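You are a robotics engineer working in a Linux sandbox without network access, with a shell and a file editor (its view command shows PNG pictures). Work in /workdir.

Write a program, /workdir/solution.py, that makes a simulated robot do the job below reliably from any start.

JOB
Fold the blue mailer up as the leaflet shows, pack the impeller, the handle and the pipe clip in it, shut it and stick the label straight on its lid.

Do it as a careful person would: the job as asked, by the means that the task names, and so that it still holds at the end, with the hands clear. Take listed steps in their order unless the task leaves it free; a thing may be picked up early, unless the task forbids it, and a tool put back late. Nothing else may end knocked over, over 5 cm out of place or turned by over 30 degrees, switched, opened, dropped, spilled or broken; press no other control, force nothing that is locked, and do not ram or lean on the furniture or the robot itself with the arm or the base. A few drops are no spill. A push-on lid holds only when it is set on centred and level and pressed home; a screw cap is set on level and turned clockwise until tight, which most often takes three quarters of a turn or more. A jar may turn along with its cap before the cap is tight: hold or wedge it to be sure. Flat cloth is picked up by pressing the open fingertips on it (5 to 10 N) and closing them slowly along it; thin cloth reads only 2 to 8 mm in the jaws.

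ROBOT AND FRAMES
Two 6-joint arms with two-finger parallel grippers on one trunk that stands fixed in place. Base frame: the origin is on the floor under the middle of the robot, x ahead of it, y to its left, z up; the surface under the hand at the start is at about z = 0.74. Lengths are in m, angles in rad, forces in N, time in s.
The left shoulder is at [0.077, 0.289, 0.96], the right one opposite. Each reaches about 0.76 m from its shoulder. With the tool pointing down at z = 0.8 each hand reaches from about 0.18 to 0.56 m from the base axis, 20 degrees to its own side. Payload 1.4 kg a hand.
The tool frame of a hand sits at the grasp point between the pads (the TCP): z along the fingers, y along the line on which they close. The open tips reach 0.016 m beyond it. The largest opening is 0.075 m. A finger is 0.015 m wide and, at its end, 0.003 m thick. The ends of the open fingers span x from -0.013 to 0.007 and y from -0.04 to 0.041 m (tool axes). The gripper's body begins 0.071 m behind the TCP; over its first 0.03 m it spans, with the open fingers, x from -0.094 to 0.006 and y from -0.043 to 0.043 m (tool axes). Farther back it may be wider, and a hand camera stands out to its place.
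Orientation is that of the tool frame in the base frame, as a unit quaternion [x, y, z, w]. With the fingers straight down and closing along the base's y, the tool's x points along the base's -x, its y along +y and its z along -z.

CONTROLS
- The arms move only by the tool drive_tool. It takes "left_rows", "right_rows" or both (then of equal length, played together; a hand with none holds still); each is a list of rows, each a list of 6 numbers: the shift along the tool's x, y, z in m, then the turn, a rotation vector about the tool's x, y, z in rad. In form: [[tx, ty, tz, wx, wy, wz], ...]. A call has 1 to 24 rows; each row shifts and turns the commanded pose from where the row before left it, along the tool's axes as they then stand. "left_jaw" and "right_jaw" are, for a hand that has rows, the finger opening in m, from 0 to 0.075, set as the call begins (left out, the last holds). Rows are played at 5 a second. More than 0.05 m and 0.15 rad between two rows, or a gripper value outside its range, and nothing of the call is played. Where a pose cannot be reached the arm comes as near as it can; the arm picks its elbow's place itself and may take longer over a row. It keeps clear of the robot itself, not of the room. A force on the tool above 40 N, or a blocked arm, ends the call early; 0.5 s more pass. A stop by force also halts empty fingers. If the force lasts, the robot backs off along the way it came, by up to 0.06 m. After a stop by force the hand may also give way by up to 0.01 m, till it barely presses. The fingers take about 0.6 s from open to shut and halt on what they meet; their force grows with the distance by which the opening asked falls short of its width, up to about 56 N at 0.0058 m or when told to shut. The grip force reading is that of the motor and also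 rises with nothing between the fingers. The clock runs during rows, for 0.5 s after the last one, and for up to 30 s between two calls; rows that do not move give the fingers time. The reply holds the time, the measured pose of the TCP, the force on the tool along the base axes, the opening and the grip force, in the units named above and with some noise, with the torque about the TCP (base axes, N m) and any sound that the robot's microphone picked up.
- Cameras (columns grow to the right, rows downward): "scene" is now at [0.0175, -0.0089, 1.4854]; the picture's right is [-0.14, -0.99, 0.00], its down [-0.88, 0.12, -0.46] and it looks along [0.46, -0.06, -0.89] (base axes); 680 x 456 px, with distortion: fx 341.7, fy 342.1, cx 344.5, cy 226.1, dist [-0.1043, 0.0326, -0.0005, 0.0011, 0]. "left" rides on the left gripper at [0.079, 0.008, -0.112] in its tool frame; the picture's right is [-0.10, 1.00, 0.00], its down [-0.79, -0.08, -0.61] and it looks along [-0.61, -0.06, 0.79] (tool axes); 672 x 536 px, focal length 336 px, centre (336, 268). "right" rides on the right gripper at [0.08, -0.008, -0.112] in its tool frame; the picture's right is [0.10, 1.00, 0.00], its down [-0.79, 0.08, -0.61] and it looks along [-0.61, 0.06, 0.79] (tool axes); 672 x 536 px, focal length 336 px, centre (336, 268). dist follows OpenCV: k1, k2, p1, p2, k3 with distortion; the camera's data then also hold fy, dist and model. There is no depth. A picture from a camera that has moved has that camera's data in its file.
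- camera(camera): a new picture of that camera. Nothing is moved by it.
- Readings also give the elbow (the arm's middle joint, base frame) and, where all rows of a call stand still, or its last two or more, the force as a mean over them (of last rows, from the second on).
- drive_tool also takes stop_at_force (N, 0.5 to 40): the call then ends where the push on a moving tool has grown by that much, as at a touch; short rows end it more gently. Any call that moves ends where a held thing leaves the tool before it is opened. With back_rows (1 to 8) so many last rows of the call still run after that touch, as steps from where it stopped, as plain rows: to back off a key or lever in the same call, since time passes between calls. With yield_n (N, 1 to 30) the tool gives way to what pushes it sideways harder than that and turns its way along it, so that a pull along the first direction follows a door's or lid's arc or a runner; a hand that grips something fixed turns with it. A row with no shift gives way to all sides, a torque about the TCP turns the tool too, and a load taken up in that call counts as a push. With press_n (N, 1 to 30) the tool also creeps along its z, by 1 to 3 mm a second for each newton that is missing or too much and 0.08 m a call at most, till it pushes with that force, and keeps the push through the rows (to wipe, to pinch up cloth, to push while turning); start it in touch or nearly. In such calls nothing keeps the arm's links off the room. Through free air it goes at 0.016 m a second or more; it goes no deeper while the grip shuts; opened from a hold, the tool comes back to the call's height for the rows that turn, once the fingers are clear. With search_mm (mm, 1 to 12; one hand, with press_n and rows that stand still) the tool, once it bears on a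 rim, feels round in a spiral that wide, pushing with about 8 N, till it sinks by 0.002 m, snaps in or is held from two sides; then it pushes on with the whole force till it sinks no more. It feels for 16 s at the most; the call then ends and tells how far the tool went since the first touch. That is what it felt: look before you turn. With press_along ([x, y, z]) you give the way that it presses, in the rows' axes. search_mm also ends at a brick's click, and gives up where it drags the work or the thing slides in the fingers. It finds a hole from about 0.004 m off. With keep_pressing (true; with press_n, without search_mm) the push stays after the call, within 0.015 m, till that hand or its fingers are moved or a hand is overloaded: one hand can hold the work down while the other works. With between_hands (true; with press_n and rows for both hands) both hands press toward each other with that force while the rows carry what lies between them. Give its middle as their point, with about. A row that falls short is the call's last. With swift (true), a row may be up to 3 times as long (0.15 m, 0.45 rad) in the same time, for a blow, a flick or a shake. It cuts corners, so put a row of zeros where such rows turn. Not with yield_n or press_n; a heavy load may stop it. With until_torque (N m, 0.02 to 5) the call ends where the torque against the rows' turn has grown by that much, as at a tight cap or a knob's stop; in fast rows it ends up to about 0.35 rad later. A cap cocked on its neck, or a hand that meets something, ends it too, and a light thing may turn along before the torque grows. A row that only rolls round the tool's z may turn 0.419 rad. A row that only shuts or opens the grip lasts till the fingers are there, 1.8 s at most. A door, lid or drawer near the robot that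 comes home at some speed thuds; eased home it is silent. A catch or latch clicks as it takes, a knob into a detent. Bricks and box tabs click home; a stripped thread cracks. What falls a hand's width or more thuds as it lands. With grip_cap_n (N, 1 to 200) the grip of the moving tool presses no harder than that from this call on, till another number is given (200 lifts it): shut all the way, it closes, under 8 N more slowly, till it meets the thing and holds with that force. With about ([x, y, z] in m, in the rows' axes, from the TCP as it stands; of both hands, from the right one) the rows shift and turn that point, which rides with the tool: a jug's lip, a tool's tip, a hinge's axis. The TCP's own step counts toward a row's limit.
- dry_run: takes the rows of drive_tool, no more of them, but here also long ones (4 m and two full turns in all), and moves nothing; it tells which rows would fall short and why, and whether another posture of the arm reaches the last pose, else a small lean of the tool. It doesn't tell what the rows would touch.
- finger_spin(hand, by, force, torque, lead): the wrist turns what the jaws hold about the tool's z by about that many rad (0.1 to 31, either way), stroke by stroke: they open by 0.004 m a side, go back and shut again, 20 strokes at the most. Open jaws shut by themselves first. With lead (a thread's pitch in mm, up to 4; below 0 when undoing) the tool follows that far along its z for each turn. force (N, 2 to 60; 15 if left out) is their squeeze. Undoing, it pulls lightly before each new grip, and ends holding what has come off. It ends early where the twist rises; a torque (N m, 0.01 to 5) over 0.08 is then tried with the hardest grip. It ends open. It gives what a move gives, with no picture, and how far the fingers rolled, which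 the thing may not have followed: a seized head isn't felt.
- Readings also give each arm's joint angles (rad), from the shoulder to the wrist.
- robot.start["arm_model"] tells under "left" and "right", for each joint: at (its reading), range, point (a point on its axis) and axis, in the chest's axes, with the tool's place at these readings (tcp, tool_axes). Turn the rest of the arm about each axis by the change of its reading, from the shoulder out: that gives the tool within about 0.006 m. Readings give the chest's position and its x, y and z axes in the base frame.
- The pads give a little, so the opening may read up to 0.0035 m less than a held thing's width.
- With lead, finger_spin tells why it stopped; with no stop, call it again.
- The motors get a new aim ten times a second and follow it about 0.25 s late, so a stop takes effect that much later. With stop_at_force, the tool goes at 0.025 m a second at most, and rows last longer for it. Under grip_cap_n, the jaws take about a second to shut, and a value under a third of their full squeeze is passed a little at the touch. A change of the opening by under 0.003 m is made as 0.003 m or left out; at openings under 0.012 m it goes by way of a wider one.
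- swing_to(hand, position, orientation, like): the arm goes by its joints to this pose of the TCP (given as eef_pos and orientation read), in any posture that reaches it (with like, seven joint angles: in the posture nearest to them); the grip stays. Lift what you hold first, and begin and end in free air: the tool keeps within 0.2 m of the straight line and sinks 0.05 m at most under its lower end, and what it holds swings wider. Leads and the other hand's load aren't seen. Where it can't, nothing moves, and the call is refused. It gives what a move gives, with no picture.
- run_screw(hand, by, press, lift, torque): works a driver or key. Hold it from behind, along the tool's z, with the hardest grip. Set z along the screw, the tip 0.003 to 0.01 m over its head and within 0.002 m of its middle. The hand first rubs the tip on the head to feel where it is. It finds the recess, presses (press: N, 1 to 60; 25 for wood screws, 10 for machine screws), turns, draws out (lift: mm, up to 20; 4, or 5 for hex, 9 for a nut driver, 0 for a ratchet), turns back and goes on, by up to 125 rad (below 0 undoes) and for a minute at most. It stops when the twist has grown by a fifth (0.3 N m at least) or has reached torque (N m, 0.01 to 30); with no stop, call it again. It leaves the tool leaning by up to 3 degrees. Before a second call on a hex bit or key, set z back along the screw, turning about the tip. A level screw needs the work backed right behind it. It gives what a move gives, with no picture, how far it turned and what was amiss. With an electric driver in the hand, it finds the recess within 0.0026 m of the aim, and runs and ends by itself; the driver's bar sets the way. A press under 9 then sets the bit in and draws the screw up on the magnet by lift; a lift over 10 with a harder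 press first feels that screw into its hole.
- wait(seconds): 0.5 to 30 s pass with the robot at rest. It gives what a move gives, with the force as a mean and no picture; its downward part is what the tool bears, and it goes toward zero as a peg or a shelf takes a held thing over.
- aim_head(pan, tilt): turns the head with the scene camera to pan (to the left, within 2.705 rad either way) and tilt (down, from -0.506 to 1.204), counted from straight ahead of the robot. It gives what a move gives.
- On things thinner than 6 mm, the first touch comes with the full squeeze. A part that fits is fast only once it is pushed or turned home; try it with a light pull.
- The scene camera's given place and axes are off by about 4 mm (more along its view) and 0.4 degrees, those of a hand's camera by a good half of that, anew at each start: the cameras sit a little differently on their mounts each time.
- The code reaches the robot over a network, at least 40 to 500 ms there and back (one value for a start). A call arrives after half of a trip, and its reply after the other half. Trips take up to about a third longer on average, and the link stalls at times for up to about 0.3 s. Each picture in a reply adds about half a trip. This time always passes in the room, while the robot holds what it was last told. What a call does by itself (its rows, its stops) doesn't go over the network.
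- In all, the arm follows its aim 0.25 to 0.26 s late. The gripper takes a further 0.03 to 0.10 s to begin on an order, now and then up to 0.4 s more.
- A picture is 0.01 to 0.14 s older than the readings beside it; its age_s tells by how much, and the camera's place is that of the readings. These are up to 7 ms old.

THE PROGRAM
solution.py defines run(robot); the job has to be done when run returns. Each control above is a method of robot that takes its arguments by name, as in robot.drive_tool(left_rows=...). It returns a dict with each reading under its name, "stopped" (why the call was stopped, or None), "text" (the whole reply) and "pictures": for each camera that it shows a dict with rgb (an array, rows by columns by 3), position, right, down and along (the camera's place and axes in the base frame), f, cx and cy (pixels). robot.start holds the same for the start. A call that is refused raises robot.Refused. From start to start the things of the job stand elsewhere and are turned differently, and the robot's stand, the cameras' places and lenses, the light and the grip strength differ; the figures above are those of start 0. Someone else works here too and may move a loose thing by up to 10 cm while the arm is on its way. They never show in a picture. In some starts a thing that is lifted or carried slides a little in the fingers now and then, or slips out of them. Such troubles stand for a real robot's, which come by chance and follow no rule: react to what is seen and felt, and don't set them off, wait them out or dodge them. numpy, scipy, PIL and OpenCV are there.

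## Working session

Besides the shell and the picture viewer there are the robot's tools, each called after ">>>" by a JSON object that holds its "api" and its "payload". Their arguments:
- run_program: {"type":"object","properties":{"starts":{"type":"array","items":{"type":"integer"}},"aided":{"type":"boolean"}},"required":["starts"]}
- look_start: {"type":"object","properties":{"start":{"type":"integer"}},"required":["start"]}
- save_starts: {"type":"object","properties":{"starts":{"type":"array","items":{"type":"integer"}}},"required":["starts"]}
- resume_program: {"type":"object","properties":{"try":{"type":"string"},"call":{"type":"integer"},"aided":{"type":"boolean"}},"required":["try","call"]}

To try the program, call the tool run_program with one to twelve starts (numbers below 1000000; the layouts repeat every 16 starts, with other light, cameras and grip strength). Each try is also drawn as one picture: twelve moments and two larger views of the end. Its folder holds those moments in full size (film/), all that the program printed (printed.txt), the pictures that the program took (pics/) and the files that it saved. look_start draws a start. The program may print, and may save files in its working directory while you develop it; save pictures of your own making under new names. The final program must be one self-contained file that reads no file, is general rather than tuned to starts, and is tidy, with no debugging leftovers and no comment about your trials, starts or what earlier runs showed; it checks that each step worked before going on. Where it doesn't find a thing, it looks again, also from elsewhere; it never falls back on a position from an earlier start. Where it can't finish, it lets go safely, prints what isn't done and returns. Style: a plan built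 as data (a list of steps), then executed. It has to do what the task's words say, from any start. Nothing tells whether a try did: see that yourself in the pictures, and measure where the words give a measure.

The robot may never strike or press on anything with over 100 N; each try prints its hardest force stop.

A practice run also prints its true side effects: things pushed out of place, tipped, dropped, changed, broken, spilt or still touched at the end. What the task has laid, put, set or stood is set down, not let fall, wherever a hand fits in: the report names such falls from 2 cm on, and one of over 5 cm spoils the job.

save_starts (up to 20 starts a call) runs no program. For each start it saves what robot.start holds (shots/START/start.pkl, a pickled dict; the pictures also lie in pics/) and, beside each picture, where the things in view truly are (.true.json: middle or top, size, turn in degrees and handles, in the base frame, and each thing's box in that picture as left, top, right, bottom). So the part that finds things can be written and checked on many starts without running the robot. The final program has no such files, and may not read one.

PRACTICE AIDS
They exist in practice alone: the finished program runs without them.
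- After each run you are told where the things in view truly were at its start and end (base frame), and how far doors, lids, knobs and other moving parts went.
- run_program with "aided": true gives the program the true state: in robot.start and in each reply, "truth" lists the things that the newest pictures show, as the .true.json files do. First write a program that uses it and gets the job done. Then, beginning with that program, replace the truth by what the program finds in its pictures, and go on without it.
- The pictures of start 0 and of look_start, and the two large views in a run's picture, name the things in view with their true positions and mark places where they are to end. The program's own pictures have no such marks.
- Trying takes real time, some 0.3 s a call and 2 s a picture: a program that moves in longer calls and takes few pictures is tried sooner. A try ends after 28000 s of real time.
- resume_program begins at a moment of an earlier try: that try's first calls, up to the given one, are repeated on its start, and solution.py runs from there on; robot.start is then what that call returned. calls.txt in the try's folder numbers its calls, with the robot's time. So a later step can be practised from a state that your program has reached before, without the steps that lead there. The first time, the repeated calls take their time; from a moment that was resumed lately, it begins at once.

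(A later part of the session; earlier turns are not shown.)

```bash
cd /workdir/src; cat e_rig.py; cat /tmp/t1.py /tmp/l8.py; cat mock.py
```

```text
# ---------------------------------------------------------------- the robot

class Rig:
    """The robot's controls in terms of true fingertip poses, and what is known of the scene."""

    def __init__(self, robot):
        self.robot = robot
        self.arms = {hand: Arm(hand, robot.start) for hand in HANDS}
        self.mailer = Tracker(self.arms)
        self.parts, self.label = make_parts(), make_label()
        self.clicks = 0
        self.home = self.taken_from = self.pinch = None

    def call(self, control, **arguments):
        try:
            reply = getattr(self.robot, control)(**arguments)
        except self.robot.Refused as refusal:
            raise Trouble(f"{control} was refused: {refusal}") from None
        self.clicks += sum(line.count("click") for line in reply["text"].split("\n") if line.startswith("heard"))
        if "left_joint angles" in reply:
            for arm in self.arms.values():
                arm.read(reply)
            self.mailer.follow_holder()
        return reply

    def wait(self, seconds):
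        self.call("wait", seconds=float(seconds))

    @property
    def free_hands(self):
        return ("left",) if self.pinch else HANDS

    def picture(self, camera, *hulls):
        view = View(camera, self.call("camera", camera=camera)["pictures"][camera])
        self.mailer.prepare(view, *hulls)
        return view

    def look(self, camera, *hulls):
        """Fit the mailer to a new picture, but for the hulls. Where that surprises, make sure that nobody has moved it."""
        mailer, view = self.mailer, self.picture(camera, *hulls)
        kept, frame = (mailer.x.copy(), mailer.cov.copy()), mailer.frame
        centre = carry(inverse(view.pose), frame[:3, 3])
        _, match = mailer.update(view)
        jump = np.linalg.norm(carry(view.pose, centre) - mailer.frame[:3, 3])
        self.odd=(jump,mailer.agreement(view),match.sum(),len(match))
        if not mailer.holder and (jump > 0.025 or mailer.agreement(view) < 0.8 or match.sum() < 0.45 * len(match)):
            mailer.x, mailer.cov = kept
            self.find_again(0.06, 15)
            if off_by(frame, mailer.frame)[0] > 20:
                raise Trouble("the mailer has been moved")
            mailer.update(view)

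    def find_again(self, reach, swing):
        """Search the mailer round the place where it should be, so many metres and degrees either way."""
        x, y, yaw = (self.mailer.x[PLACE] + np.outer((-1, 0, 1), (reach, reach, swing * DEG))).T
        if self.mailer.relocate(self.picture("scene"), x, y, yaw / DEG) < 0.8:
            raise Trouble("the mailer isn't where it should be")

    def measure(self, name, likely, low, high, *cameras):
        """A crease's angle in degrees, from the first of the cameras that sees its panel well."""
        self.mailer.expect(name, likely, 10)
        for camera in cameras:
            if self.mailer.find(self.picture(camera), name, low, high) >= 8 and self.mailer.doubt(name) < 2:
                return self.mailer.angle(name)
        return None

    def is_home(self, mm, degrees):
        """Whether the mailer stands that near the place to which it was last taken."""
        x, y, yaw = self.home
        return np.all(np.less(off_by(self.mailer.frame, pose((x, y, TABLE), about("z", yaw))), (mm, degrees)))

    def spot(self, hand, x, y, z, *attitude):
        """A pose in the mailer's frame, with y counted toward the hand's own side."""
        return self.at(x, SIGN[hand] * y, z, aim(hand, *attitude))

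    def at(self, x, y, z, axes):
        """A pose given in the mailer's frame, in millimetres."""
        return self.mailer.frame @ pose(np.array([x, y, z]) * MM, axes)

    def along(self, x, y, z):
        return self.mailer.frame[:3, :3] @ np.array([x, y, z], float)

    def where(self, hand):
        """The fingertips in the mailer's frame, in millimetres."""
        return carry(inverse(self.mailer.frame), self.arms[hand].tip[:3, 3]) / MM

    def room(self, hand, path, jaw, *obstacles):
        """How much room (m) the arm has along a path, to its joints' ends, the robot and the obstacles.

        Each obstacle gives its distances from points while the hand is at the k-th pose.
        Returns the least room up to each pose."""
        arm, other, q, least, out = self.arms[hand], self.arms[OTHER[hand]], None, 0.03, []
        theirs, their_radii = other.balls(other.wanted, other.jaw)
        for k, target in enumerate(path):
            q = arm.posture(target, q)
            if q is None:
                break
            middles, radii = arm.balls(q, jaw * MM)
            plinth = np.linalg.norm(np.maximum(middles[:, ::2] - PLINTH, 0), axis=1) - 0.012
            gaps = [plinth, (cdist(middles, theirs) - their_radii).min(1) - 0.012, middles[:, 2] - TABLE + 0.01]
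            gaps += [obstacle(middles, k) for obstacle in obstacles]
            least = min(least, np.min(gaps - radii), np.abs(arm.limits.T - q).min() / 10 - 0.006)
            out.append(least)
            if least < 0:
                break
        return np.array(out + [-1] * (len(path) - len(out)))

    def travel(self, hand, target, **options):
        """Go to a pose by the joints."""
        arm = self.arms[hand]
        q = arm.posture(target)
        if q is None:
            raise Trouble(f"the {hand} hand can't reach {np.round(target[:3, 3], 3).tolist()}")
        steps = np.linspace(arm.wanted, q, 2 + int(np.abs(q - arm.wanted).max() / 0.1))[1:]
        self.move(hand, [arm.chain(k + arm.offset)[0] @ TIP for k in steps], step=60, swing=12, **options)

    def play(self, commands, rest, options):
        """Send joint commands to the arms as rows, followed by rest rows that stand still."""
        rows = {hand: [] for hand in commands}
        for k in range(max(map(len, commands.values())) + rest):
            ends = {hand: (self.arms[hand].sent, qs[min(k, len(qs) - 1)]) for hand, qs in commands.items()}
            steps = [self.arms[hand].step(*ends[hand]) for hand in ends]
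            n = 1 + int(max(max(np.linalg.norm(s[:3]) / 0.045, np.linalg.norm(s[3:]) / 0.135) for s in steps))
            for hand, (a, b) in ends.items():
                qs = np.linspace(a, b, n + 1)
                rows[hand] += [self.arms[hand].step(*pair).tolist() for pair in zip(qs, qs[1:])]
                self.arms[hand].sent = b
        for k in range(0, len(rows[hand]), 24):
            reply = self.call("drive_tool", **{hand + "_rows": rows[hand][k:k + 24] for hand in rows}, **options)
            if reply["stopped"]:
                for hand in rows:
                    self.arms[hand].resync()
                if len(rows) == 1:
                    idle = self.arms[OTHER[hand]]
                    kept, idle.sent = idle.sent, idle.q.copy()
                    self.play({idle.hand: [kept]}, 1, {})
                kind = Slipped if "left the tool" in reply["text"] else Trouble
                raise kind(f"the move was cut short: {reply['stopped']}")
            if "out of reach" in reply["text"]:
                for hand in rows:
                    self.rebase(hand)
                short = max(map(float, re.findall(r"short by ([\d.]+) m", reply["text"])), default=0)
                if short > 0.015 or k + 24 < len(rows[hand]):
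                    raise Trouble("a pose is out of reach")

    def rebase(self, hand):
        """Give the arm its command anew as a pose, so that no error of the rows before lives on."""
        arm = self.arms[hand]
        arm.resync()
        tool = arm.chain(arm.q)[0]
        with suppress(Trouble):
            self.call("swing_to", hand=hand, position=tool[:3, 3].tolist(), like=np.insert(arm.q, 2, 0).tolist(),
                      orientation=Rotation.from_matrix(tool[:3, :3]).as_quat().tolist())

    def move(self, hand, targets, force=(0, 0, 0), step=25, swing=6, jaw=None, settle=0, rest=2, contact=TIP,
             loaded=False, **options):
        """Take the fingertips through the targets, step mm and swing degrees a row.

        force is the push of the fingertips (one, or one for each target); settle is how often a
        remaining miss is corrected. Unless the hand is loaded, card that leaves the fingers is no trouble."""
        arm = self.arms[hand]
        targets = targets if isinstance(targets, list) else [targets]
        path, forces = [arm.goal], []
        for target, push in zip(targets, np.broadcast_to(force, (len(targets), 3))):
            piece = between(path[-1], target, step * MM, swing * DEG)
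            path += piece
            forces += [push] * len(piece)
        if jaw is not None:
            options[hand + "_jaw"] = jaw * MM
        before, path = arm.q, path[1:]
        for again in (True, True, True, False):
            try:
                self.play({hand: arm.commands(path, forces, contact)}, rest, options)
                break
            except Slipped:
                if loaded or not again:
                    raise
                k = np.argmin([np.linalg.norm((place - arm.tip)[:3, 3]) for place in path])
                path, forces = path[k:], forces[k:]
        for _ in range(settle):
            if np.linalg.norm((arm.tip - path[-1])[:3, 3]) < 0.9 * MM:
                break
            arm.learn(before)
            before = arm.q
            self.play({hand: arm.commands(path[-1:], forces[-1:])}, 1, {})


import sys,pickle,numpy as np
sys.path.insert(0,'/workdir'); import solution as S
for s in (0,8,11):
  st=pickle.load(open(f'/workdir/shots/{s}/start.pkl','rb')); a=S.Arm('right',st); b=S.Arm('left',st)
  sys.stdout.write(str([[a.posture(S.pose((x,y,z),S.aim('right',0,l))) is not None for x,y in((0.36, -0.42), (0.36, -0.28), (0.26, -0.36))] for z,l in((0.98,0),(1.0,0),(1.02,5))])+'\n')
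  sys.stdout.write(str([b.posture(S.pose((x,y,1.02),S.aim('left',60,0))) is not None for x,y in((0.4, 0.3), (0.3, 0.1), (0.5, 0.1), (0.5, 0.45), (0.3, 0.45))])+'\n')
import sys,pickle,cv2,numpy as np
sys.path.insert(0,'/workdir'); import solution as S
ims=[]
for f in sys.argv[1:]:
    c,pic,st,fresh=pickle.load(open(f'/workdir/runs/{f}.pkl','rb')); r=S.restore(st); v=S.View(c,pic); r.mailer.prepare(v)
    ok=r.label.search(v,(0.42,-0.38),(0.25,0.24),0); sys.stdout.write(f'{f} {r.label.score:.2f} {r.label.pose[:2,3]} {S.turn_of(r.label.pose)[2]/S.DEG}\n')
    e=S.printed(v); a=np.asarray(pic['rgb'])[:,:,::-1]; b=np.dstack([(e+1)*127]*3).astype(np.uint8)
    ims.append(np.hstack([a,b]))
cv2.imwrite('/tmp/m.png',np.vstack(ims))
"kinematic stand-in for the robot: catches exceptions, unreachable poses and keep-clear hits. usage: mock.py start"
import sys,os,pickle,json,glob,io,contextlib
sys.path[:0]=['/workdir','/workdir/dev']; os.chdir('/workdir/dev'); import geo
os.makedirs('/tmp/mock',exist_ok=True); os.chdir('/tmp/mock')
import solution as S, numpy as np
S.MOCK=True
import g2; os.chdir('/tmp/mock')
S.fit_sheet=lambda v,p,o,s:(p,1.0)
def _reloc(t,*a):
    if t.x[:2].any(): return 1
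    m=M0.rig.truth['blue mailer']; t.x[:3]=*m['centre'][:2],((m['yaw']+270)%360-180)*S.DEG; return 1
S.Tracker.relocate=_reloc; S.Tracker.agreement=lambda t,v:1
S.Tracker.update=lambda t,v:(np.arange(200),np.ones(200,bool))
def _search(t,v,c,r,least=0):
    if t.pose is None: T=M0.rig.truth[t.name]; lab=t.name=='label'; t.pose=S.pose(T['centre'],S.about('z',T['yaw']+90*lab))@S.pose((-0.0455*lab,0,0))
    t.score=1; M0.was[t.name]=S.on_table(t); return True
S.Thing.search=_search
_sd=S.set_down
def set_down(rig,end):
    part=rig.parts[rig.last]; part.pose=end@S.inverse(M0.at)@M0.was[part.name]; _sd(rig,end)
S.set_down=set_down
S.Tracker.surprise=lambda t,v:(-1,0,0)
S.Tracker.find=lambda t,v,n,lo,hi:(t.expect(n,t.angle(n),0.5),99)[1]
class Mock:
    class Refused(Exception): pass
    def __init__(s,n):
        s.start=pickle.load(open(f'/workdir/shots/{n}/start.pkl','rb')); t={}
        for f in glob.glob(f'/workdir/shots/{n}/pics/*.true.json'):
            j=json.load(open(f)); t.update({x['name']:x for x in(j if isinstance(j,list) else j['things'])})
        s.start['truth']=list(t.values()); s.said=set()
        s.X={h:S.inverse(S.Arm(h,s.start).chain(S.Arm(h,s.start).q)[0])@S.View(h,s.start['pictures'][h]).told for h in S.HANDS}
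    def attach(s,rig):
        s.rig=rig; rig.seed=False; s.q={h:a.q for h,a in rig.arms.items()}; s.jaw={h:a.jaw for h,a in rig.arms.items()}
        cm=S.Arm.commands
        def commands(arm,path,forces,*x):
            q=arm.wanted; out=cm(arm,path,forces,*x); o=rig.arms[S.OTHER[arm.hand]]; B=geo.full(o.hand,o.goal,o.wanted,o.jaw)
            for M,qc in list(zip(path,out))[::2]+[(path[-1],out[-1])]:
                C=geo.full(arm.hand,arm.chain(qc)[0]@S.TIP,qc,arm.jaw); Bc=geo.full(o.hand,o.chain(o.sent)[0]@S.TIP,o.sent,o.jaw)
                q=arm.solve(M,q); M0=M; M=arm.chain(q+arm.offset)[0]@S.TIP; bent=np.linalg.norm(S.turn_of(M0[:3,:3].T@M[:3,:3]))/S.DEG; A=geo.full(arm.hand,M,q,arm.jaw); l=geo.hand(arm.hand,arm.jaw)[1]; n=len(l)
                fr=rig.mailer.poses; hc=g2.handclear(arm.hand,M,s.jaw[arm.hand] if s.nj is None else s.nj,fr); hc.pop('plate'); hc.pop('table'); hc.update({'L'+k:d.min() for k,d in g2.pd(fr,A[n:]).items()})
                for k,v,lim in(*[(k,v,0.003) for k,v in hc.items()],('cplate',geo.plate(C[:n,:3]).min(),0.010),('clink',(geo.plate(C[n:,:3])-C[n:,3]).min(),0.018),('carm',geo.armarm(C[::2],Bc[::2]),0.015),('plate',geo.plate(A[:n,:3]).min(),0.008),('arm',geo.armarm(A[::2],B[::2]),0.015),('feeder',(S.to_feeder(rig,A[:,:3])-A[:,3]).min() if rig.label.pose is not None and rig.step!='take_label' else 1,0.012),('table',A[:n][l>1,2].min()-0.74,0.008),('bent',-bent/1000,-0.001)):
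                    if v<lim: s.warn(rig,arm.hand,k,v,M)
            return out
        S.Arm.commands=commands; mv=S.Rig.move
        def move(r,h,*a,**k):
            s.nj=k['jaw']/1000 if k.get('jaw') is not None else None; return mv(r,h,*a,**k)
        S.Rig.move=move
    nj=None; W={}; was={}
    def warn(s,rig,h,k,v,M):
        key=(rig.stage,h,k); p=S.carry(S.inverse(rig.mailer.frame),M[:3,3])*1e3; w=s.W.setdefault(key,[9,None,rig.n,rig.n]); w[3]=rig.n
        if v<w[0]: w[:2]=v,p
    def reply(s):
        r=dict(stopped=None,text='',t=0)
        for h,a in s.rig.arms.items():
            q=np.zeros(7); q[S.JOINTS]=s.q[h]; r.update({h+'_joint angles':q,h+'_eef_pos':a.chain(s.q[h])[0][:3,3],h+'_force':[0,0,0],h+'_gripper_width':0.009 if abs(s.jaw[h]-0.007)<1e-6 else max(s.jaw[h],0.002),h+'_grasp_force':33})
        return r
    def drive_tool(s,**k):
        for h in S.HANDS:
            if h+'_rows' in k:
                R=np.array(k[h+'_rows']); assert len(R)<=24 and np.linalg.norm(R[:,:3],axis=1).max()<0.05 and np.linalg.norm(R[:,3:],axis=1).max()<0.15
                s.q[h]=s.rig.arms[h].wanted; s.jaw[h]=k.get(h+'_jaw',s.jaw[h])
        if k.get('grip_cap_n')==22:
            s.at=s.rig.arms['left'].goal; s.jaw['left']=S.HANDLING[s.rig.last].width/1e3
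        r=s.reply()
        if abs(k.get('left_jaw',0)-0.013)<1e-9 or abs(k.get('right_jaw',0)-0.013)<1e-9: r['text']='heard: click, click'
        return r
    def swing_to(s,**k): return s.reply()
    def wait(s,seconds): return s.reply()
    def aim_head(s,pan,tilt): return s.reply()
    def camera(s,camera):
        p=dict(s.start['pictures'][camera]); p['rgb']=p['rgb']*0+120
        if camera in S.HANDS:
            M=s.rig.arms[camera].chain(s.q[camera])[0]@s.X[camera]; p.update(position=M[:3,3],right=M[:3,0],down=M[:3,1],along=M[:3,2])
        return dict(stopped=None,text='',pictures={camera:p})
o=io.StringIO()
M0=Mock(int(sys.argv[1]))
with contextlib.redirect_stdout(o): S.run(M0)
for l in o.getvalue().split('\n'):
    if l.startswith(('EXC','stroke')) or len(sys.argv)>2: print(l)
    elif l.startswith('=='):
        k=int(l.split()[1]); w=[f"{h[0]}:{n} {v[0]*1e3:.0f}@{v[2]}-{v[3]}({v[1][0]:.0f},{v[1][1]:.0f},{v[1][2]:.0f})" for (st,h,n),v in Mock.W.items() if st==k and(len(sys.argv)<2 or os.environ.get('ALL') or n in('cplate','clink','carm','plate','arm','bent','table','feeder'))]
        if w or os.environ.get('V'): print(l.split(' t=')[0][:50],*w)
```

```bash
cd /workdir/src; cat f_fold.py
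```

```text
# ---------------------------------------------------------------- folding

ELASTIC, KEPT = 13, 0.63
YIELD = {"front": 0.14, "back": 0.14, "lid": 0.13, "tuck": 0.12}


def settles(top):
    """The angle that a crease keeps after it was held at top degrees."""
    return max(0, KEPT * (top - ELASTIC))


def raised(target, mm):
    return pose(UP * mm * MM) @ target


def beside(rig, hand, target, x, y, z):
    """The target shifted along the mailer's axes, by mm, with y counted toward the hand's own side."""
    return pose(rig.along(x, SIGN[hand] * y, z) * MM) @ target


def park(rig, hand):
    """Take a hand up, and out of the head camera's way."""
    here = rig.arms[hand].goal
    if here[2, 3] < 0.9:
        rig.move(hand, raised(here, (0.9 - here[2, 3]) / MM))
    rig.travel(hand, pose((0.3, SIGN[hand] * 0.42, 1.05), aim(hand, -20, 25)))


def is_down(rig, hand):
    return rig.where(hand)[2] < 100


def hold(rig, hand, x, y, attitude, force=24, z=3, over=None):
    """Press the card to the table. A hand that is over it already needs no new look."""
    def place(up):
        return rig.spot(hand, x, y, z + up, *attitude)

    if over is None:
        rig.move(hand, [place(125 - z), place(42)], jaw=0)
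        rig.look(hand)
    else:
        rig.move(hand, place(over))
    rig.move(hand, place(7), settle=2)
    rig.move(hand, place(0), step=3, force=-4 * UP)
    rig.move(hand, place(0), force=-force * UP)
    rig.mailer.shaken(1.5, 0.5)
    rig.show("hold", hand)


def let_go(rig, hand, rise=100):
    here = rig.arms[hand].goal
    rig.move(hand, here, force=-4 * UP)
    rig.move(hand, raised(here, 12), step=4)
    rig.move(hand, raised(here, rise))
    rig.mailer.shaken(2, 0.7)


class Arc:
    """The way of a fingertip round a crease: x, y on the flat blank, off mm outside the card."""

    def __init__(self, rig, hand, name, x, y, off, attitude):
        self.rig, self.hand, self.name, self.attitude = rig, hand, name, attitude
        self.local = np.array([x, y, -off]) * MM
        panel = PANELS[name]
        self.out = np.cross(UP, panel.axis)
        self.radius = (self.local - panel.point) @ self.out
        self.bias = np.zeros(3)

    def place(self, degrees, beyond=0):
        point = carry(self.rig.mailer.posed(self.name, degrees), self.local + self.out * beyond * MM)
        axes = aim(self.hand, *self.attitude(degrees)) if callable(self.attitude) else self.attitude
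        return pose(point + self.bias, self.rig.mailer.frame[:3, :3] @ axes)

    def push(self, degrees, inward=0):
        axes = self.rig.mailer.posed(self.name, degrees)[:3, :3]
        torque = YIELD.get(self.name, 0.045) * np.clip(degrees / ELASTIC, 0, 1)
        return axes @ (UP * torque / self.radius - self.out * inward)

    def polar(self):
        """How far the fingertip is beyond its place (mm), and the crease's angle that it stands for."""
        tip = carry(inverse(self.rig.mailer.posed(self.name, 0)), self.rig.arms[self.hand].tip[:3, 3] - self.bias)
        tip -= PANELS[self.name].point
        angle = (np.arctan2(tip[2], tip @ self.out) - np.arctan2(self.local[2], self.radius)) / DEG
        return (np.hypot(tip[2], tip @ self.out) - np.hypot(self.local[2], self.radius)) / MM, (angle + 90) % 360 - 90

    def follow(self, start, top, inward=0, stride=22):
        """Push the panel round to top degrees, making up for the arm's give on the way."""
        shift, aimed, now = np.zeros(3), start, start
        for _ in range(int((top - start) / stride) + 7):
            angles = np.linspace(aimed, min(top, now + np.clip(0.6 * (top - now), 5, stride)), 5)[1:]
            aimed = angles[-1]
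            self.rig.move(self.hand, [pose(shift) @ self.place(a) for a in angles], step=6,
                          force=[self.push(a, inward) for a in angles])
            miss = (self.place(aimed) - self.rig.arms[self.hand].tip)[:3, 3]
            if inward:
                radial = self.rig.mailer.posed(self.name, aimed)[:3, :3] @ self.out
                miss -= radial * (miss @ radial)
            shift = np.clip(shift + 0.7 * miss, -0.025, 0.025)
            beyond, now = self.polar()
            self.rig.mailer.expect(self.name, now, 8)
            if VERBOSE: self.rig.call('camera',camera=self.hand); self.rig.show(f"   arc {aimed:.0f} now {now:.0f} b{beyond:.0f}", self.hand)
            if now > top - 1.5 or beyond < -12:
                break
        self.rig.show(f"  arc {aimed:.0f} now {now:.0f} b{beyond:.0f} shift{shift*1e3}", self.hand)
        return now

    def back_to(self, start, end):
        angles = np.linspace(start, end, 2 + int(abs(start - end) / 8))[1:]
        self.rig.mailer.expect(self.name, max(end, settles(start)), 8)
        self.rig.move(self.hand, [self.place(a) for a in angles], step=10)


VERBOSE = 0


def prise_wing(rig, hand, press=7):
    """Lift a lid wing by pressing on its edge, so that it stays a little off the table."""
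    wing = hand + " wing"
    if rig.mailer.angle("back") > 12:
        return
    hold(rig, OTHER[hand], 140, 10, (60, 30, 0))
    arc = Arc(rig, hand, wing, 192, SIGN[hand] * 135.7, 0, aim(hand, 0, 18))
    for top in (21, 25, 30, 35):
        rig.move(hand, [raised(arc.place(0, 10), 70), raised(arc.place(0, 10), 20)], jaw=0, settle=1)
        rig.look(hand)
        rig.move(hand, raised(arc.place(0, 7), 5), settle=2)
        rig.move(hand, raised(arc.place(0, 7), -1), step=2, force=-2 * UP)
        ramp = np.linspace(0.15, 1, 7)
        rig.move(hand, [raised(arc.place(0, 7 - 9 * k), -1) for k in ramp],
                 force=[arc.push(0, press * k) - 2 * UP for k in ramp])
        arc.bias = (rig.arms[hand].tip - arc.place(0))[:3, 3] + UP * 1.5 * MM
        rig.show("edge", hand)
        reached = arc.follow(0, top, press, 12)
        arc.bias = np.zeros(3)
        rig.wait(2)
        rig.move(hand, [arc.place(reached - 3, 16), scoop(rig, hand, 186, 152, 28, 66)], step=7, jaw=0)
        rig.mailer.shaken(2, 1)
        kept = rig.measure(wing, 8, -2, 30, hand, "scene")
        if kept is not None and kept > 4.8:
            return let_go(rig, OTHER[hand], 40)
    raise Trouble("the lid's wing doesn't come off the table")


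def scoop(rig, hand, x, y, z, side):
    """The pose that has the tip of the open hand's lower pad at this place."""
    return rig.spot(hand, x, y, z, 0, 18, side) @ pose((0, -SIGN[hand] * 37.5 * MM, 0))


def lift_back(rig, hand):
    """Slide the lower finger under the wing and the lid, and lift them till the back wall keeps an angle."""
    s = SIGN[hand]
    if rig.mailer.angle("back") > 12:
        return
    hold(rig, OTHER[hand], 22, 22, (90, 12, -34), over=20)
    rig.move(hand, scoop(rig, hand, 186, 152, 22, 66), jaw=75, settle=1)
    rig.look(hand)
    rig.move(hand, scoop(rig, hand, 186, 146, 7, 66), settle=2)
    rig.move(hand, [scoop(rig, hand, 186, y, z, 66) for y, z in ((144, 2), (120, 2))], step=4, force=-1.5 * UP)
    rig.call("camera", camera=hand); rig.show("in", hand)
    rig.move(hand, [scoop(rig, hand, 186, y, z, 67) for y, z in ((105, 6), (85, 8), (64, 9))], step=5,
             force=[rig.along(0, -s * f, 0.5) for f in (0.5, 1, 1.5)])
    rig.call("camera", camera=hand); rig.show("root", hand)
    angles = np.array([10, 20, 32, 44, 54])
    arc = [scoop(rig, hand, 56.5 + 130 * cos(a), 64, 130 * sin(a), min(84, 67 + a)) for a in angles]
    rig.move(hand, arc, step=6, force=[rig.along(-sin(a), -s * 0.5, cos(a)) * min(1.3, a / 12) for a in angles])
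    rig.call("camera", camera=hand); rig.show("up", hand)
    rig.wait(3)
    rig.move(hand, [arc[2], scoop(rig, hand, 182, 70, 28, 76), scoop(rig, hand, 182, 165, 28, 72)], step=10)
    rig.mailer.shaken(3, 1.5)
    rig.mailer.expect("lid", 2, 3)
    rig.mailer.expect(hand + " wing", 8, 4)
    kept = rig.measure("back", 21, 0, 45, "scene", hand)
    if kept is None or kept < 12:
        raise Trouble("the back wall doesn't come off the table")


def behind_lid(rig, hand, lean):
    """Put the fingertips behind the tuck flap, from the side. Returns their way round the back crease."""
    def attitude(a):
        return np.interp(a, [90, 140], [0, 12]), np.interp(a, [90, 140], [lean, 8]), np.interp(a, [90, 140], [72, 52])

    arc = Arc(rig, hand, "back", 258, SIGN[hand] * 58, 15, attitude)
    start = rig.mailer.angle("back") - 2
    rig.move(hand, [beside(rig, hand, arc.place(start), -20, 110, 30), beside(rig, hand, arc.place(start), 0, 36, 16)],
             jaw=0, settle=1)
    rig.look(hand)
    rig.move(hand, arc.place(start), step=10, settle=1)
    return arc, start


def leave_lid(rig, hand, arc, reached):
    """Let the back wall spring back, and see where it stays."""
    arc.back_to(reached, 72)
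    rig.move(hand, [beside(rig, hand, arc.place(72), 0, 75, 30), rig.spot(hand, 30, 230, 190, 0, 10, 40)])
    rig.mailer.expect("lid", 1, 3)
    return rig.measure("back", 86, 60, 102, "scene", hand)


def raise_back(rig, hand):
    """Push the back wall upright by the tuck flap, lay it over the base and press its crease."""
    other, s = OTHER[hand], SIGN[hand]
    if is_down(rig, other):
        arc, start = behind_lid(rig, hand, 15)
        arc.back_to(arc.follow(start, 92, stride=25), 40)
        let_go(rig, other, 50)
        hold(rig, other, 20, 148, (0, 4, 25), force=18)
        start = 40
    else:
        hold(rig, other, 20, 148, (0, 4, 25), force=18)
        arc, start = behind_lid(rig, hand, 15)
    arc.follow(start, 142, stride=25)
    way = [Arc(rig, hand, "back", x, s * y, off, aim(hand, *posture)) for x, y, off, posture in
           ((225, 52, 10, (25, 8, 40)), (185, 46, 6, (45, 10, 25)), (150, 42, 4, (65, 12, 10)), (112, 40, 3, (75, 12, 0)))]
    root = way[-1]
    rig.move(hand, [part.place(a) for part, a in zip(way, (140, 137, 135, 133))], step=10,
             force=[part.push(135) for part in way])
    for inward in (1, 2, 3.5, 5):
        if root.polar()[0] > 19:
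            rig.move(hand, root.place(127), force=root.push(127, inward))
            rig.show(f"inward {inward} {root.polar()[0]:.0f}", hand)
    press = 3
    for _ in range(7):
        rig.move(hand, root.place(147), step=3, force=press * root.push(147) * root.radius / YIELD["back"], rest=8)
        rig.show(f"press {press:.1f} polar {root.polar()[1]:.1f}", hand)
        press = np.clip(press + 0.3 * (148 - root.polar()[1]), 2, 12)
    rig.move(hand, [part.place(125) for part in (*way[::-1], arc)], step=12)
    for side in HANDS:
        rig.mailer.expect(side + " back ear", -8, 5)
    kept = leave_lid(rig, hand, arc, 125)
    let_go(rig, other, 110)
    if kept is None or kept < 78:
        raise Trouble("the back wall doesn't stay upright")


def flatten_wing(rig, hand):
    """Pinch the wing and the lid together, so that the wing clears the side wall later on."""
    def place(out):
        grip = pose(np.array([190, SIGN[hand] * (68 + out), out / 12]) * MM, about("y", 90) @ aim(hand, 90, 55))
        return rig.mailer.poses["lid"] @ grip

    rig.move(hand, [raised(place(110), 30), place(85)], jaw=50, settle=1)
    rig.look(hand)
    rig.move(hand, place(0), step=12, settle=1)
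    rig.move(hand, place(0), jaw=0, rest=8)
    rig.call("camera", camera=hand); rig.show("pinched", hand)
    rig.move(hand, place(0), jaw=40, rest=3)
    rig.move(hand, [place(85), raised(place(120), 30)], step=15)
    rig.mailer.shaken(2, 1)
    rig.mailer.expect("back", rig.mailer.angle("back"), 4)
    rig.measure(hand + " wing", 4, -8, 20, hand, "scene")


def right_back(rig, hand):
    """Undo the lean that the back wall has taken."""
    if rig.mailer.angle("back") < 84:
        arc, start = behind_lid(rig, hand, 25)
        leave_lid(rig, hand, arc, arc.follow(start, 103))


def grip_place(hand, y, radius, lean):
    """The fingertips' pose on the flat front wall, for a grip from its free edge."""
    return pose(np.array([-56.5 - radius, SIGN[hand] * y, 0]) * MM, about("y", -90) @ aim(hand, 90, lean))


def swing_front(rig, hand, grip, start, end, press=3):
    """Turn the gripped front wall about its crease, the table bearing the base."""
    angles = np.linspace(start, end, 2 + int(abs(end - start) / 8))[1:]
    rig.move(hand, [rig.mailer.posed("front", a) @ grip for a in angles], force=-press * UP, step=10)
    rig.mailer.expect("front", end, 3)


def raise_front(rig, hand):
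    """Rock the blank back by its lid, take the front wall out of the air and fold it on the table."""
    other, back = OTHER[hand], rig.mailer.angle("back")
    if rig.mailer.angle("front") > 40:
        return
    lid = Arc(rig, other, "back", 222, SIGN[other] * 10, -5, lambda a: (35, 45, -20))
    grip = grip_place(hand, 45, 36, 32)
    fork = pose(rig.along(-12, 0, 15) * MM) @ rig.mailer.posed("front", 58) @ grip
    rig.move(other, [raised(lid.place(back + 24), 10), lid.place(back + 7)], settle=1)
    rig.move(hand, [pose(rig.along(-32, -SIGN[other] * 20, 50) * MM) @ fork, pose(rig.along(-32, 0, 12) * MM) @ fork], jaw=56, settle=1)
    rig.look(hand)
    rig.move(other, [lid.place(back - a, -a / 4) for a in (0, 10, 20, 30, 40)], step=7)
    rig.call("camera", camera=hand); rig.show("tipped", other)
    rig.move(hand, fork, step=8, settle=1)
    rig.call("camera", camera=hand); rig.show("fork", hand)
    rig.move(hand, fork, jaw=18)
    rig.move(other, [lid.place(back - a) for a in (30, 15, 0, -12)], step=12)
    rig.move(hand, fork, jaw=0, rest=4)
    rig.call("camera", camera=hand); rig.show("shut", hand)
    rig.move(other, rig.spot(other, 40, 210, 200, 0, 10, 30))
    rig.move(hand, rig.mailer.posed("front", 58) @ grip, force=-3 * UP, step=5)
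    rig.call("camera", camera=hand); rig.show("down", hand)
    swing_front(rig, hand, grip, 58, 102)
    rig.wait(5)
    rig.call("camera", camera="scene"); rig.show("over", hand)
    swing_front(rig, hand, grip, 102, 60, 1)
    rig.move(hand, rig.arms[hand].goal, jaw=30, rest=3)
    rig.mailer.shaken(10, 4)
    rig.mailer.expect("back", back - 16, 6)
    kept = rig.measure("front", 55, -5, 80, "scene", hand)
    if kept is None or kept < 40:
        raise Trouble("the front wall doesn't stay up")


def hold_front(rig, hand, y=25, lean=35):
    """Take the front wall by its faces and hold it upright on the table."""
    grip, start = grip_place(hand, y, 38, lean), max(58, rig.mailer.angle("front"))

    def place(back):
        return rig.mailer.posed("front", start) @ grip @ pose((0, 0, -back * MM))

    rig.move(hand, place(55), jaw=40, settle=1)
    rig.look(hand)
    rig.move(hand, place(0), step=10, settle=1)
    rig.move(hand, place(0), jaw=0, rest=4)
    if rig.arms[hand].jaw < MM:
        raise Trouble("the fingers have missed the front wall")
    swing_front(rig, hand, grip, start, max(85, start), 4)
    bear_down(rig, hand, 10)
    rig.mailer.shaken(4, 2)
    rig.look(hand)
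    rig.look("scene")
    rig.mailer.ride(hand)
    rig.show("held", hand)


def survey(rig, hand):
    """Take the hand's camera over its side of the box."""
    rig.move(hand, rig.spot(hand, -8, 100, 135, 90, 12, -10))


def fold_ear(rig, hand, wall):
    """Swing an ear into the box and on, until it rests along the side."""
    def attitude(b):
        if wall == "front":
            return np.interp(b, [0, 30], [75, 90]), 50, np.interp(b, [0, 30, 125, 150], [-12, 0, 0, 8])
        return np.interp(b, [30, 100], [0, -25]), np.interp(b, [30, 100], [7, 0]), np.interp(b, [30, 100], [54, 62])

    arc = Arc(rig, hand, f"{hand} {wall} ear", -92 if wall == "front" else 76, SIGN[hand] * 122, 6, attitude)
    top, kept = 148, rig.mailer.angle(arc.name)
    if arc.name in rig.mailer.settled:
        return
    rig.mailer.expect(arc.name, kept, 4)
    for _ in range(3):
        start = min(40, kept - 24)
        rig.move(hand, [beside(rig, hand, arc.place(start), 0, 48, up) for up in (80, 15)], jaw=0, settle=1)
        rig.look(hand)
        rig.move(hand, arc.place(start), step=10, settle=1)
        reached = arc.follow(start, top)
        rig.wait(6)
        arc.back_to(reached, 60)
        rig.move(hand, [raised(arc.place(55, 30), 10), raised(arc.place(55, 55), 60)])
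        survey(rig, hand)
        rig.mailer.shaken(2, 1)
        rig.mailer.expect("back", rig.mailer.angle("back"), 8)
        kept = rig.measure(arc.name, settles(reached), -12, 110, hand, "scene")
        if kept is None:
            kept = settles(reached)
        if kept > 80:
            return rig.mailer.settle(arc.name, kept, 3)
        top = min(160, reached + 8)
    raise Trouble(f"the {arc.name} springs back to {kept:.0f} degrees")


def bear_down(rig, hand, force):
    rig.move(hand, rig.arms[hand].goal, force=-force * UP)


def astride(rig, hand, y, z, jaw, side):
    """The pose that has the outer of the two fingertips at y, z beside the box."""
    place = rig.spot(hand, np.interp(z, [20, 55], [23, -4]), y, z, 0, np.interp(z, [20, 55], [46, 36]), side)
    return place @ pose((0, -SIGN[hand] * jaw / 2 * MM, 0))


WIPE = ((57, 48, 26, 4), (56, 38, 14, 4), (50, 34, 2, 4), (40, 32, 0, 3.5), (28, 30, 0, 3), (20, 30, 0, 2.5), (19, 30, 0, 2))


def wipe_wall(rig, hand):
    """With the outer finger backing the outer wall, wipe the inner wall down and against it."""
    shift, arm = np.zeros(3), rig.arms[hand]
    for z, jaw, side, inward in WIPE:
        target = astride(rig, hand, 91, z, jaw, side)
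        rig.move(hand, pose(shift) @ target, step=4, swing=4, force=rig.along(0, -SIGN[hand] * inward, -inward), jaw=jaw)
        miss = (target - arm.tip)[:3, 3]
        if z < WIPE[0][0] and miss[2] < -6.5 * MM:
            raise Trouble(f"the {hand} inner wall doesn't go down")
        shift = np.clip(shift + 0.6 * (miss - rig.along(0, 1, 0) * (miss @ rig.along(0, 1, 0))), -0.02, 0.02)
        rig.call("camera", camera=hand); rig.show(f"wipe {z} {jaw} {shift*1e3}", hand)


def leave_wall(rig, hand):
    rig.move(hand, astride(rig, hand, 104, 36, 50, 5), jaw=50, step=6)
    rig.move(hand, [astride(rig, hand, y, z, 75, side) for y, z, side in ((115, 56, 25), (145, 56, 50), (185, 90, 55))],
             jaw=75, step=12)
    rig.call("camera", camera=hand); rig.show(f"left", hand)


def curl_wall(rig, hand, edge, roll):
    """Raise a side's outer wall and roll its inner wall over the ears."""
    s, other, inner = SIGN[hand], OTHER[hand], hand + " inner"
    held, frame = rig.arms[other].goal, rig.mailer.frame

    def rolled(degrees):
        return frame @ pivot(np.array([0, -s * edge * MM, 0]), (s * degrees * DEG, 0, 0)) @ inverse(frame) @ held

    def finger(total, jaw, lean, side):
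        """The pose that has the inner finger on the inner wall, at total degrees from flat."""
        curl = max(0, total - 90) / 2
        point = carry(rig.mailer.posed(inner, curl, curl, min(90, total)), np.array([-4, s * 203, -3]) * MM)
        axes = rig.mailer.frame[:3, :3] @ aim(hand, 0, lean, side)
        return pose(point + axes[:, 1] * s * (jaw / 2 + 2) * MM, axes)

    if rig.mailer.angle(hand + " top") + rig.mailer.angle(inner) > 45:
        rig.move(hand, [astride(rig, hand, 185, z, 60, 52) for z in (110, 50)], jaw=60, settle=1)
        rig.look(hand)
        return rig.move(hand, [astride(rig, hand, y, z, 60, side) for y, z, side in ((140, 46, 48), (115, 54, 42), (92, 57, 36))],
                        step=6, force=rig.along(0, -s * 1.5, -0.5))
    rig.move(hand, rig.spot(hand, 0, 250, 50, 0, 15, 64), jaw=0, settle=1)
    rig.look(hand)
    bear_down(rig, other, 3)
    rig.mailer.ride(None)
    grip = rig.arms[other].q
    rig.move(other, [rolled(roll * k / 3) for k in (1, 2, 3)], force=-2 * UP, swing=3)
    rig.move(hand, rig.spot(hand, 0, 185, 46, 0, 15, 64), step=12)
    rig.move(other, [rolled(roll * k / 3) for k in (2, 1, 0)], force=-4 * UP, swing=3)
    rig.mailer.holder, rig.mailer.held_at = other, grip
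    bear_down(rig, other, 8)
    rig.mailer.shaken(3, 1)
    rig.move(hand, [finger(a, 0, lean, side) for a, lean, side in ((35, 15, 64), (50, 20, 64), (70, 30, 60), (88, 36, 55))],
             step=9, force=rig.along(0, -s * 0.7, 0.5))
    rig.call("camera", camera=hand); rig.show("up", hand)
    rig.move(hand, finger(92, 60, 36, 52), step=10)
    rig.move(hand, finger(100, 60, 36, 52), jaw=60, step=4, rest=3)
    rig.move(hand, [finger(130, 60, 36, 45), finger(158, 60, 36, 36)], step=6, force=rig.along(0, -s * 1.5, -1))


def lock_wall(rig, hand):
    """Pinch the inner wall to the outer one, and ease the pinch while the palm presses the ridge home."""
    arm, clicks = rig.arms[hand], rig.clicks
    for down in (20, 23, 26, 29):
        for up in (3, 4, 4):
            rig.move(hand, raised(arm.tip, up), jaw=0, grip_cap_n=32, force=rig.along(0, -SIGN[hand], 1), rest=9)
            rig.call("camera", camera=hand); rig.show(f"close", hand)
            if arm.jaw < 12 * MM:
                break
        seat = raised(arm.tip, -6)
        with suppress(Trouble):
            rig.move(hand, [seat] * 3, force=[-down * k * UP for k in (0.3, 0.7, 1)], contact=PALM, rest=4)
            rig.show(f"press {down}", hand)
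            rig.move(hand, seat, force=-down * UP, contact=PALM, jaw=13, grip_cap_n=200, rest=5)
        rig.call("camera", camera=hand); rig.show(f"eased", hand)
        with suppress(Trouble):
            rig.move(hand, raised(seat, 6), jaw=20, grip_cap_n=200)
        if rig.clicks >= clicks + 2:
            for name in ("front", "back", *(f"{hand} {name}" for name in ("outer", "top", "inner", "front ear", "back ear"))):
                rig.mailer.settle(name, 89.5, 1)
            return
    leave_wall(rig, hand)
    for name in ("outer", "top", "inner"):
        rig.mailer.expect(f"{hand} {name}", settles(90), 10)
    raise Trouble(f"the tabs of the {hand} wall didn't click")


def hold_wall(rig, hand):
    """Hold the box by a locked side wall, which the fingers may be astride already, and tip it onto its floor."""
    if rig.mailer.holder == hand:
        return
    if not is_down(rig, hand):
        return grip_wall(rig, hand)
    rig.mailer.ride(None)
    rig.move(hand, pose(raised(rig.arms[hand].tip, 5)[:3, 3], astride(rig, hand, 85, 20, 0, -2)[:3, :3]), jaw=7, rest=5)
    bear_down(rig, hand, 6)
    rig.mailer.ride(hand)
    rig.show("wall held", hand)


def let_wall_go(rig, hand):
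    if not is_down(rig, hand):
        return
    if rig.mailer.holder == hand:
        rig.mailer.ride(None)
    here = rig.arms[hand].tip
    rig.move(hand, here, jaw=32, rest=3)
    rig.move(hand, raised(here, 22), step=6)
    rig.move(hand, [beside(rig, hand, here, -25, 0, 66), beside(rig, hand, here, -50, 110, 120)], step=15)
    rig.mailer.shaken(4, 2)


def let_front_go(rig, hand):
    here = rig.arms[hand].goal
    if not is_down(rig, hand):
        return
    if rig.mailer.holder == hand:
        rig.mailer.ride(None)
    rig.move(hand, here, jaw=30, rest=3)
    rig.move(hand, [here @ pose((0, 0, -0.06)), rig.spot(hand, -20, 170, 150, 80, 15, -10)])
    rig.mailer.shaken(4, 2)
    rig.mailer.expect("front", *((87, 3) if "front" in rig.mailer.settled else (55, 6)))
    rig.look(hand)
    rig.look("scene")


def carry_box(rig, hand, x, y, yaw=0):
    """Slide the held box to a place on the table."""
    rig.home, goal = (x, y, yaw), pose((x, y, TABLE), about("z", yaw))
    for _ in range(2):
        change = goal @ inverse(rig.mailer.frame)
        rig.move(hand, raised(change @ rig.arms[hand].goal, 2), step=10, swing=4, loaded=True)
        rig.move(hand, raised(rig.arms[hand].goal, -2), force=-8 * UP, loaded=True)
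        rig.mailer.shaken(3, 1.5)
        rig.look("scene")
        rig.show("carried", hand)
        if rig.is_home(12, 4):
            return
    if not rig.is_home(25, 8):
        raise Trouble("the box doesn't go along with the hand")
```

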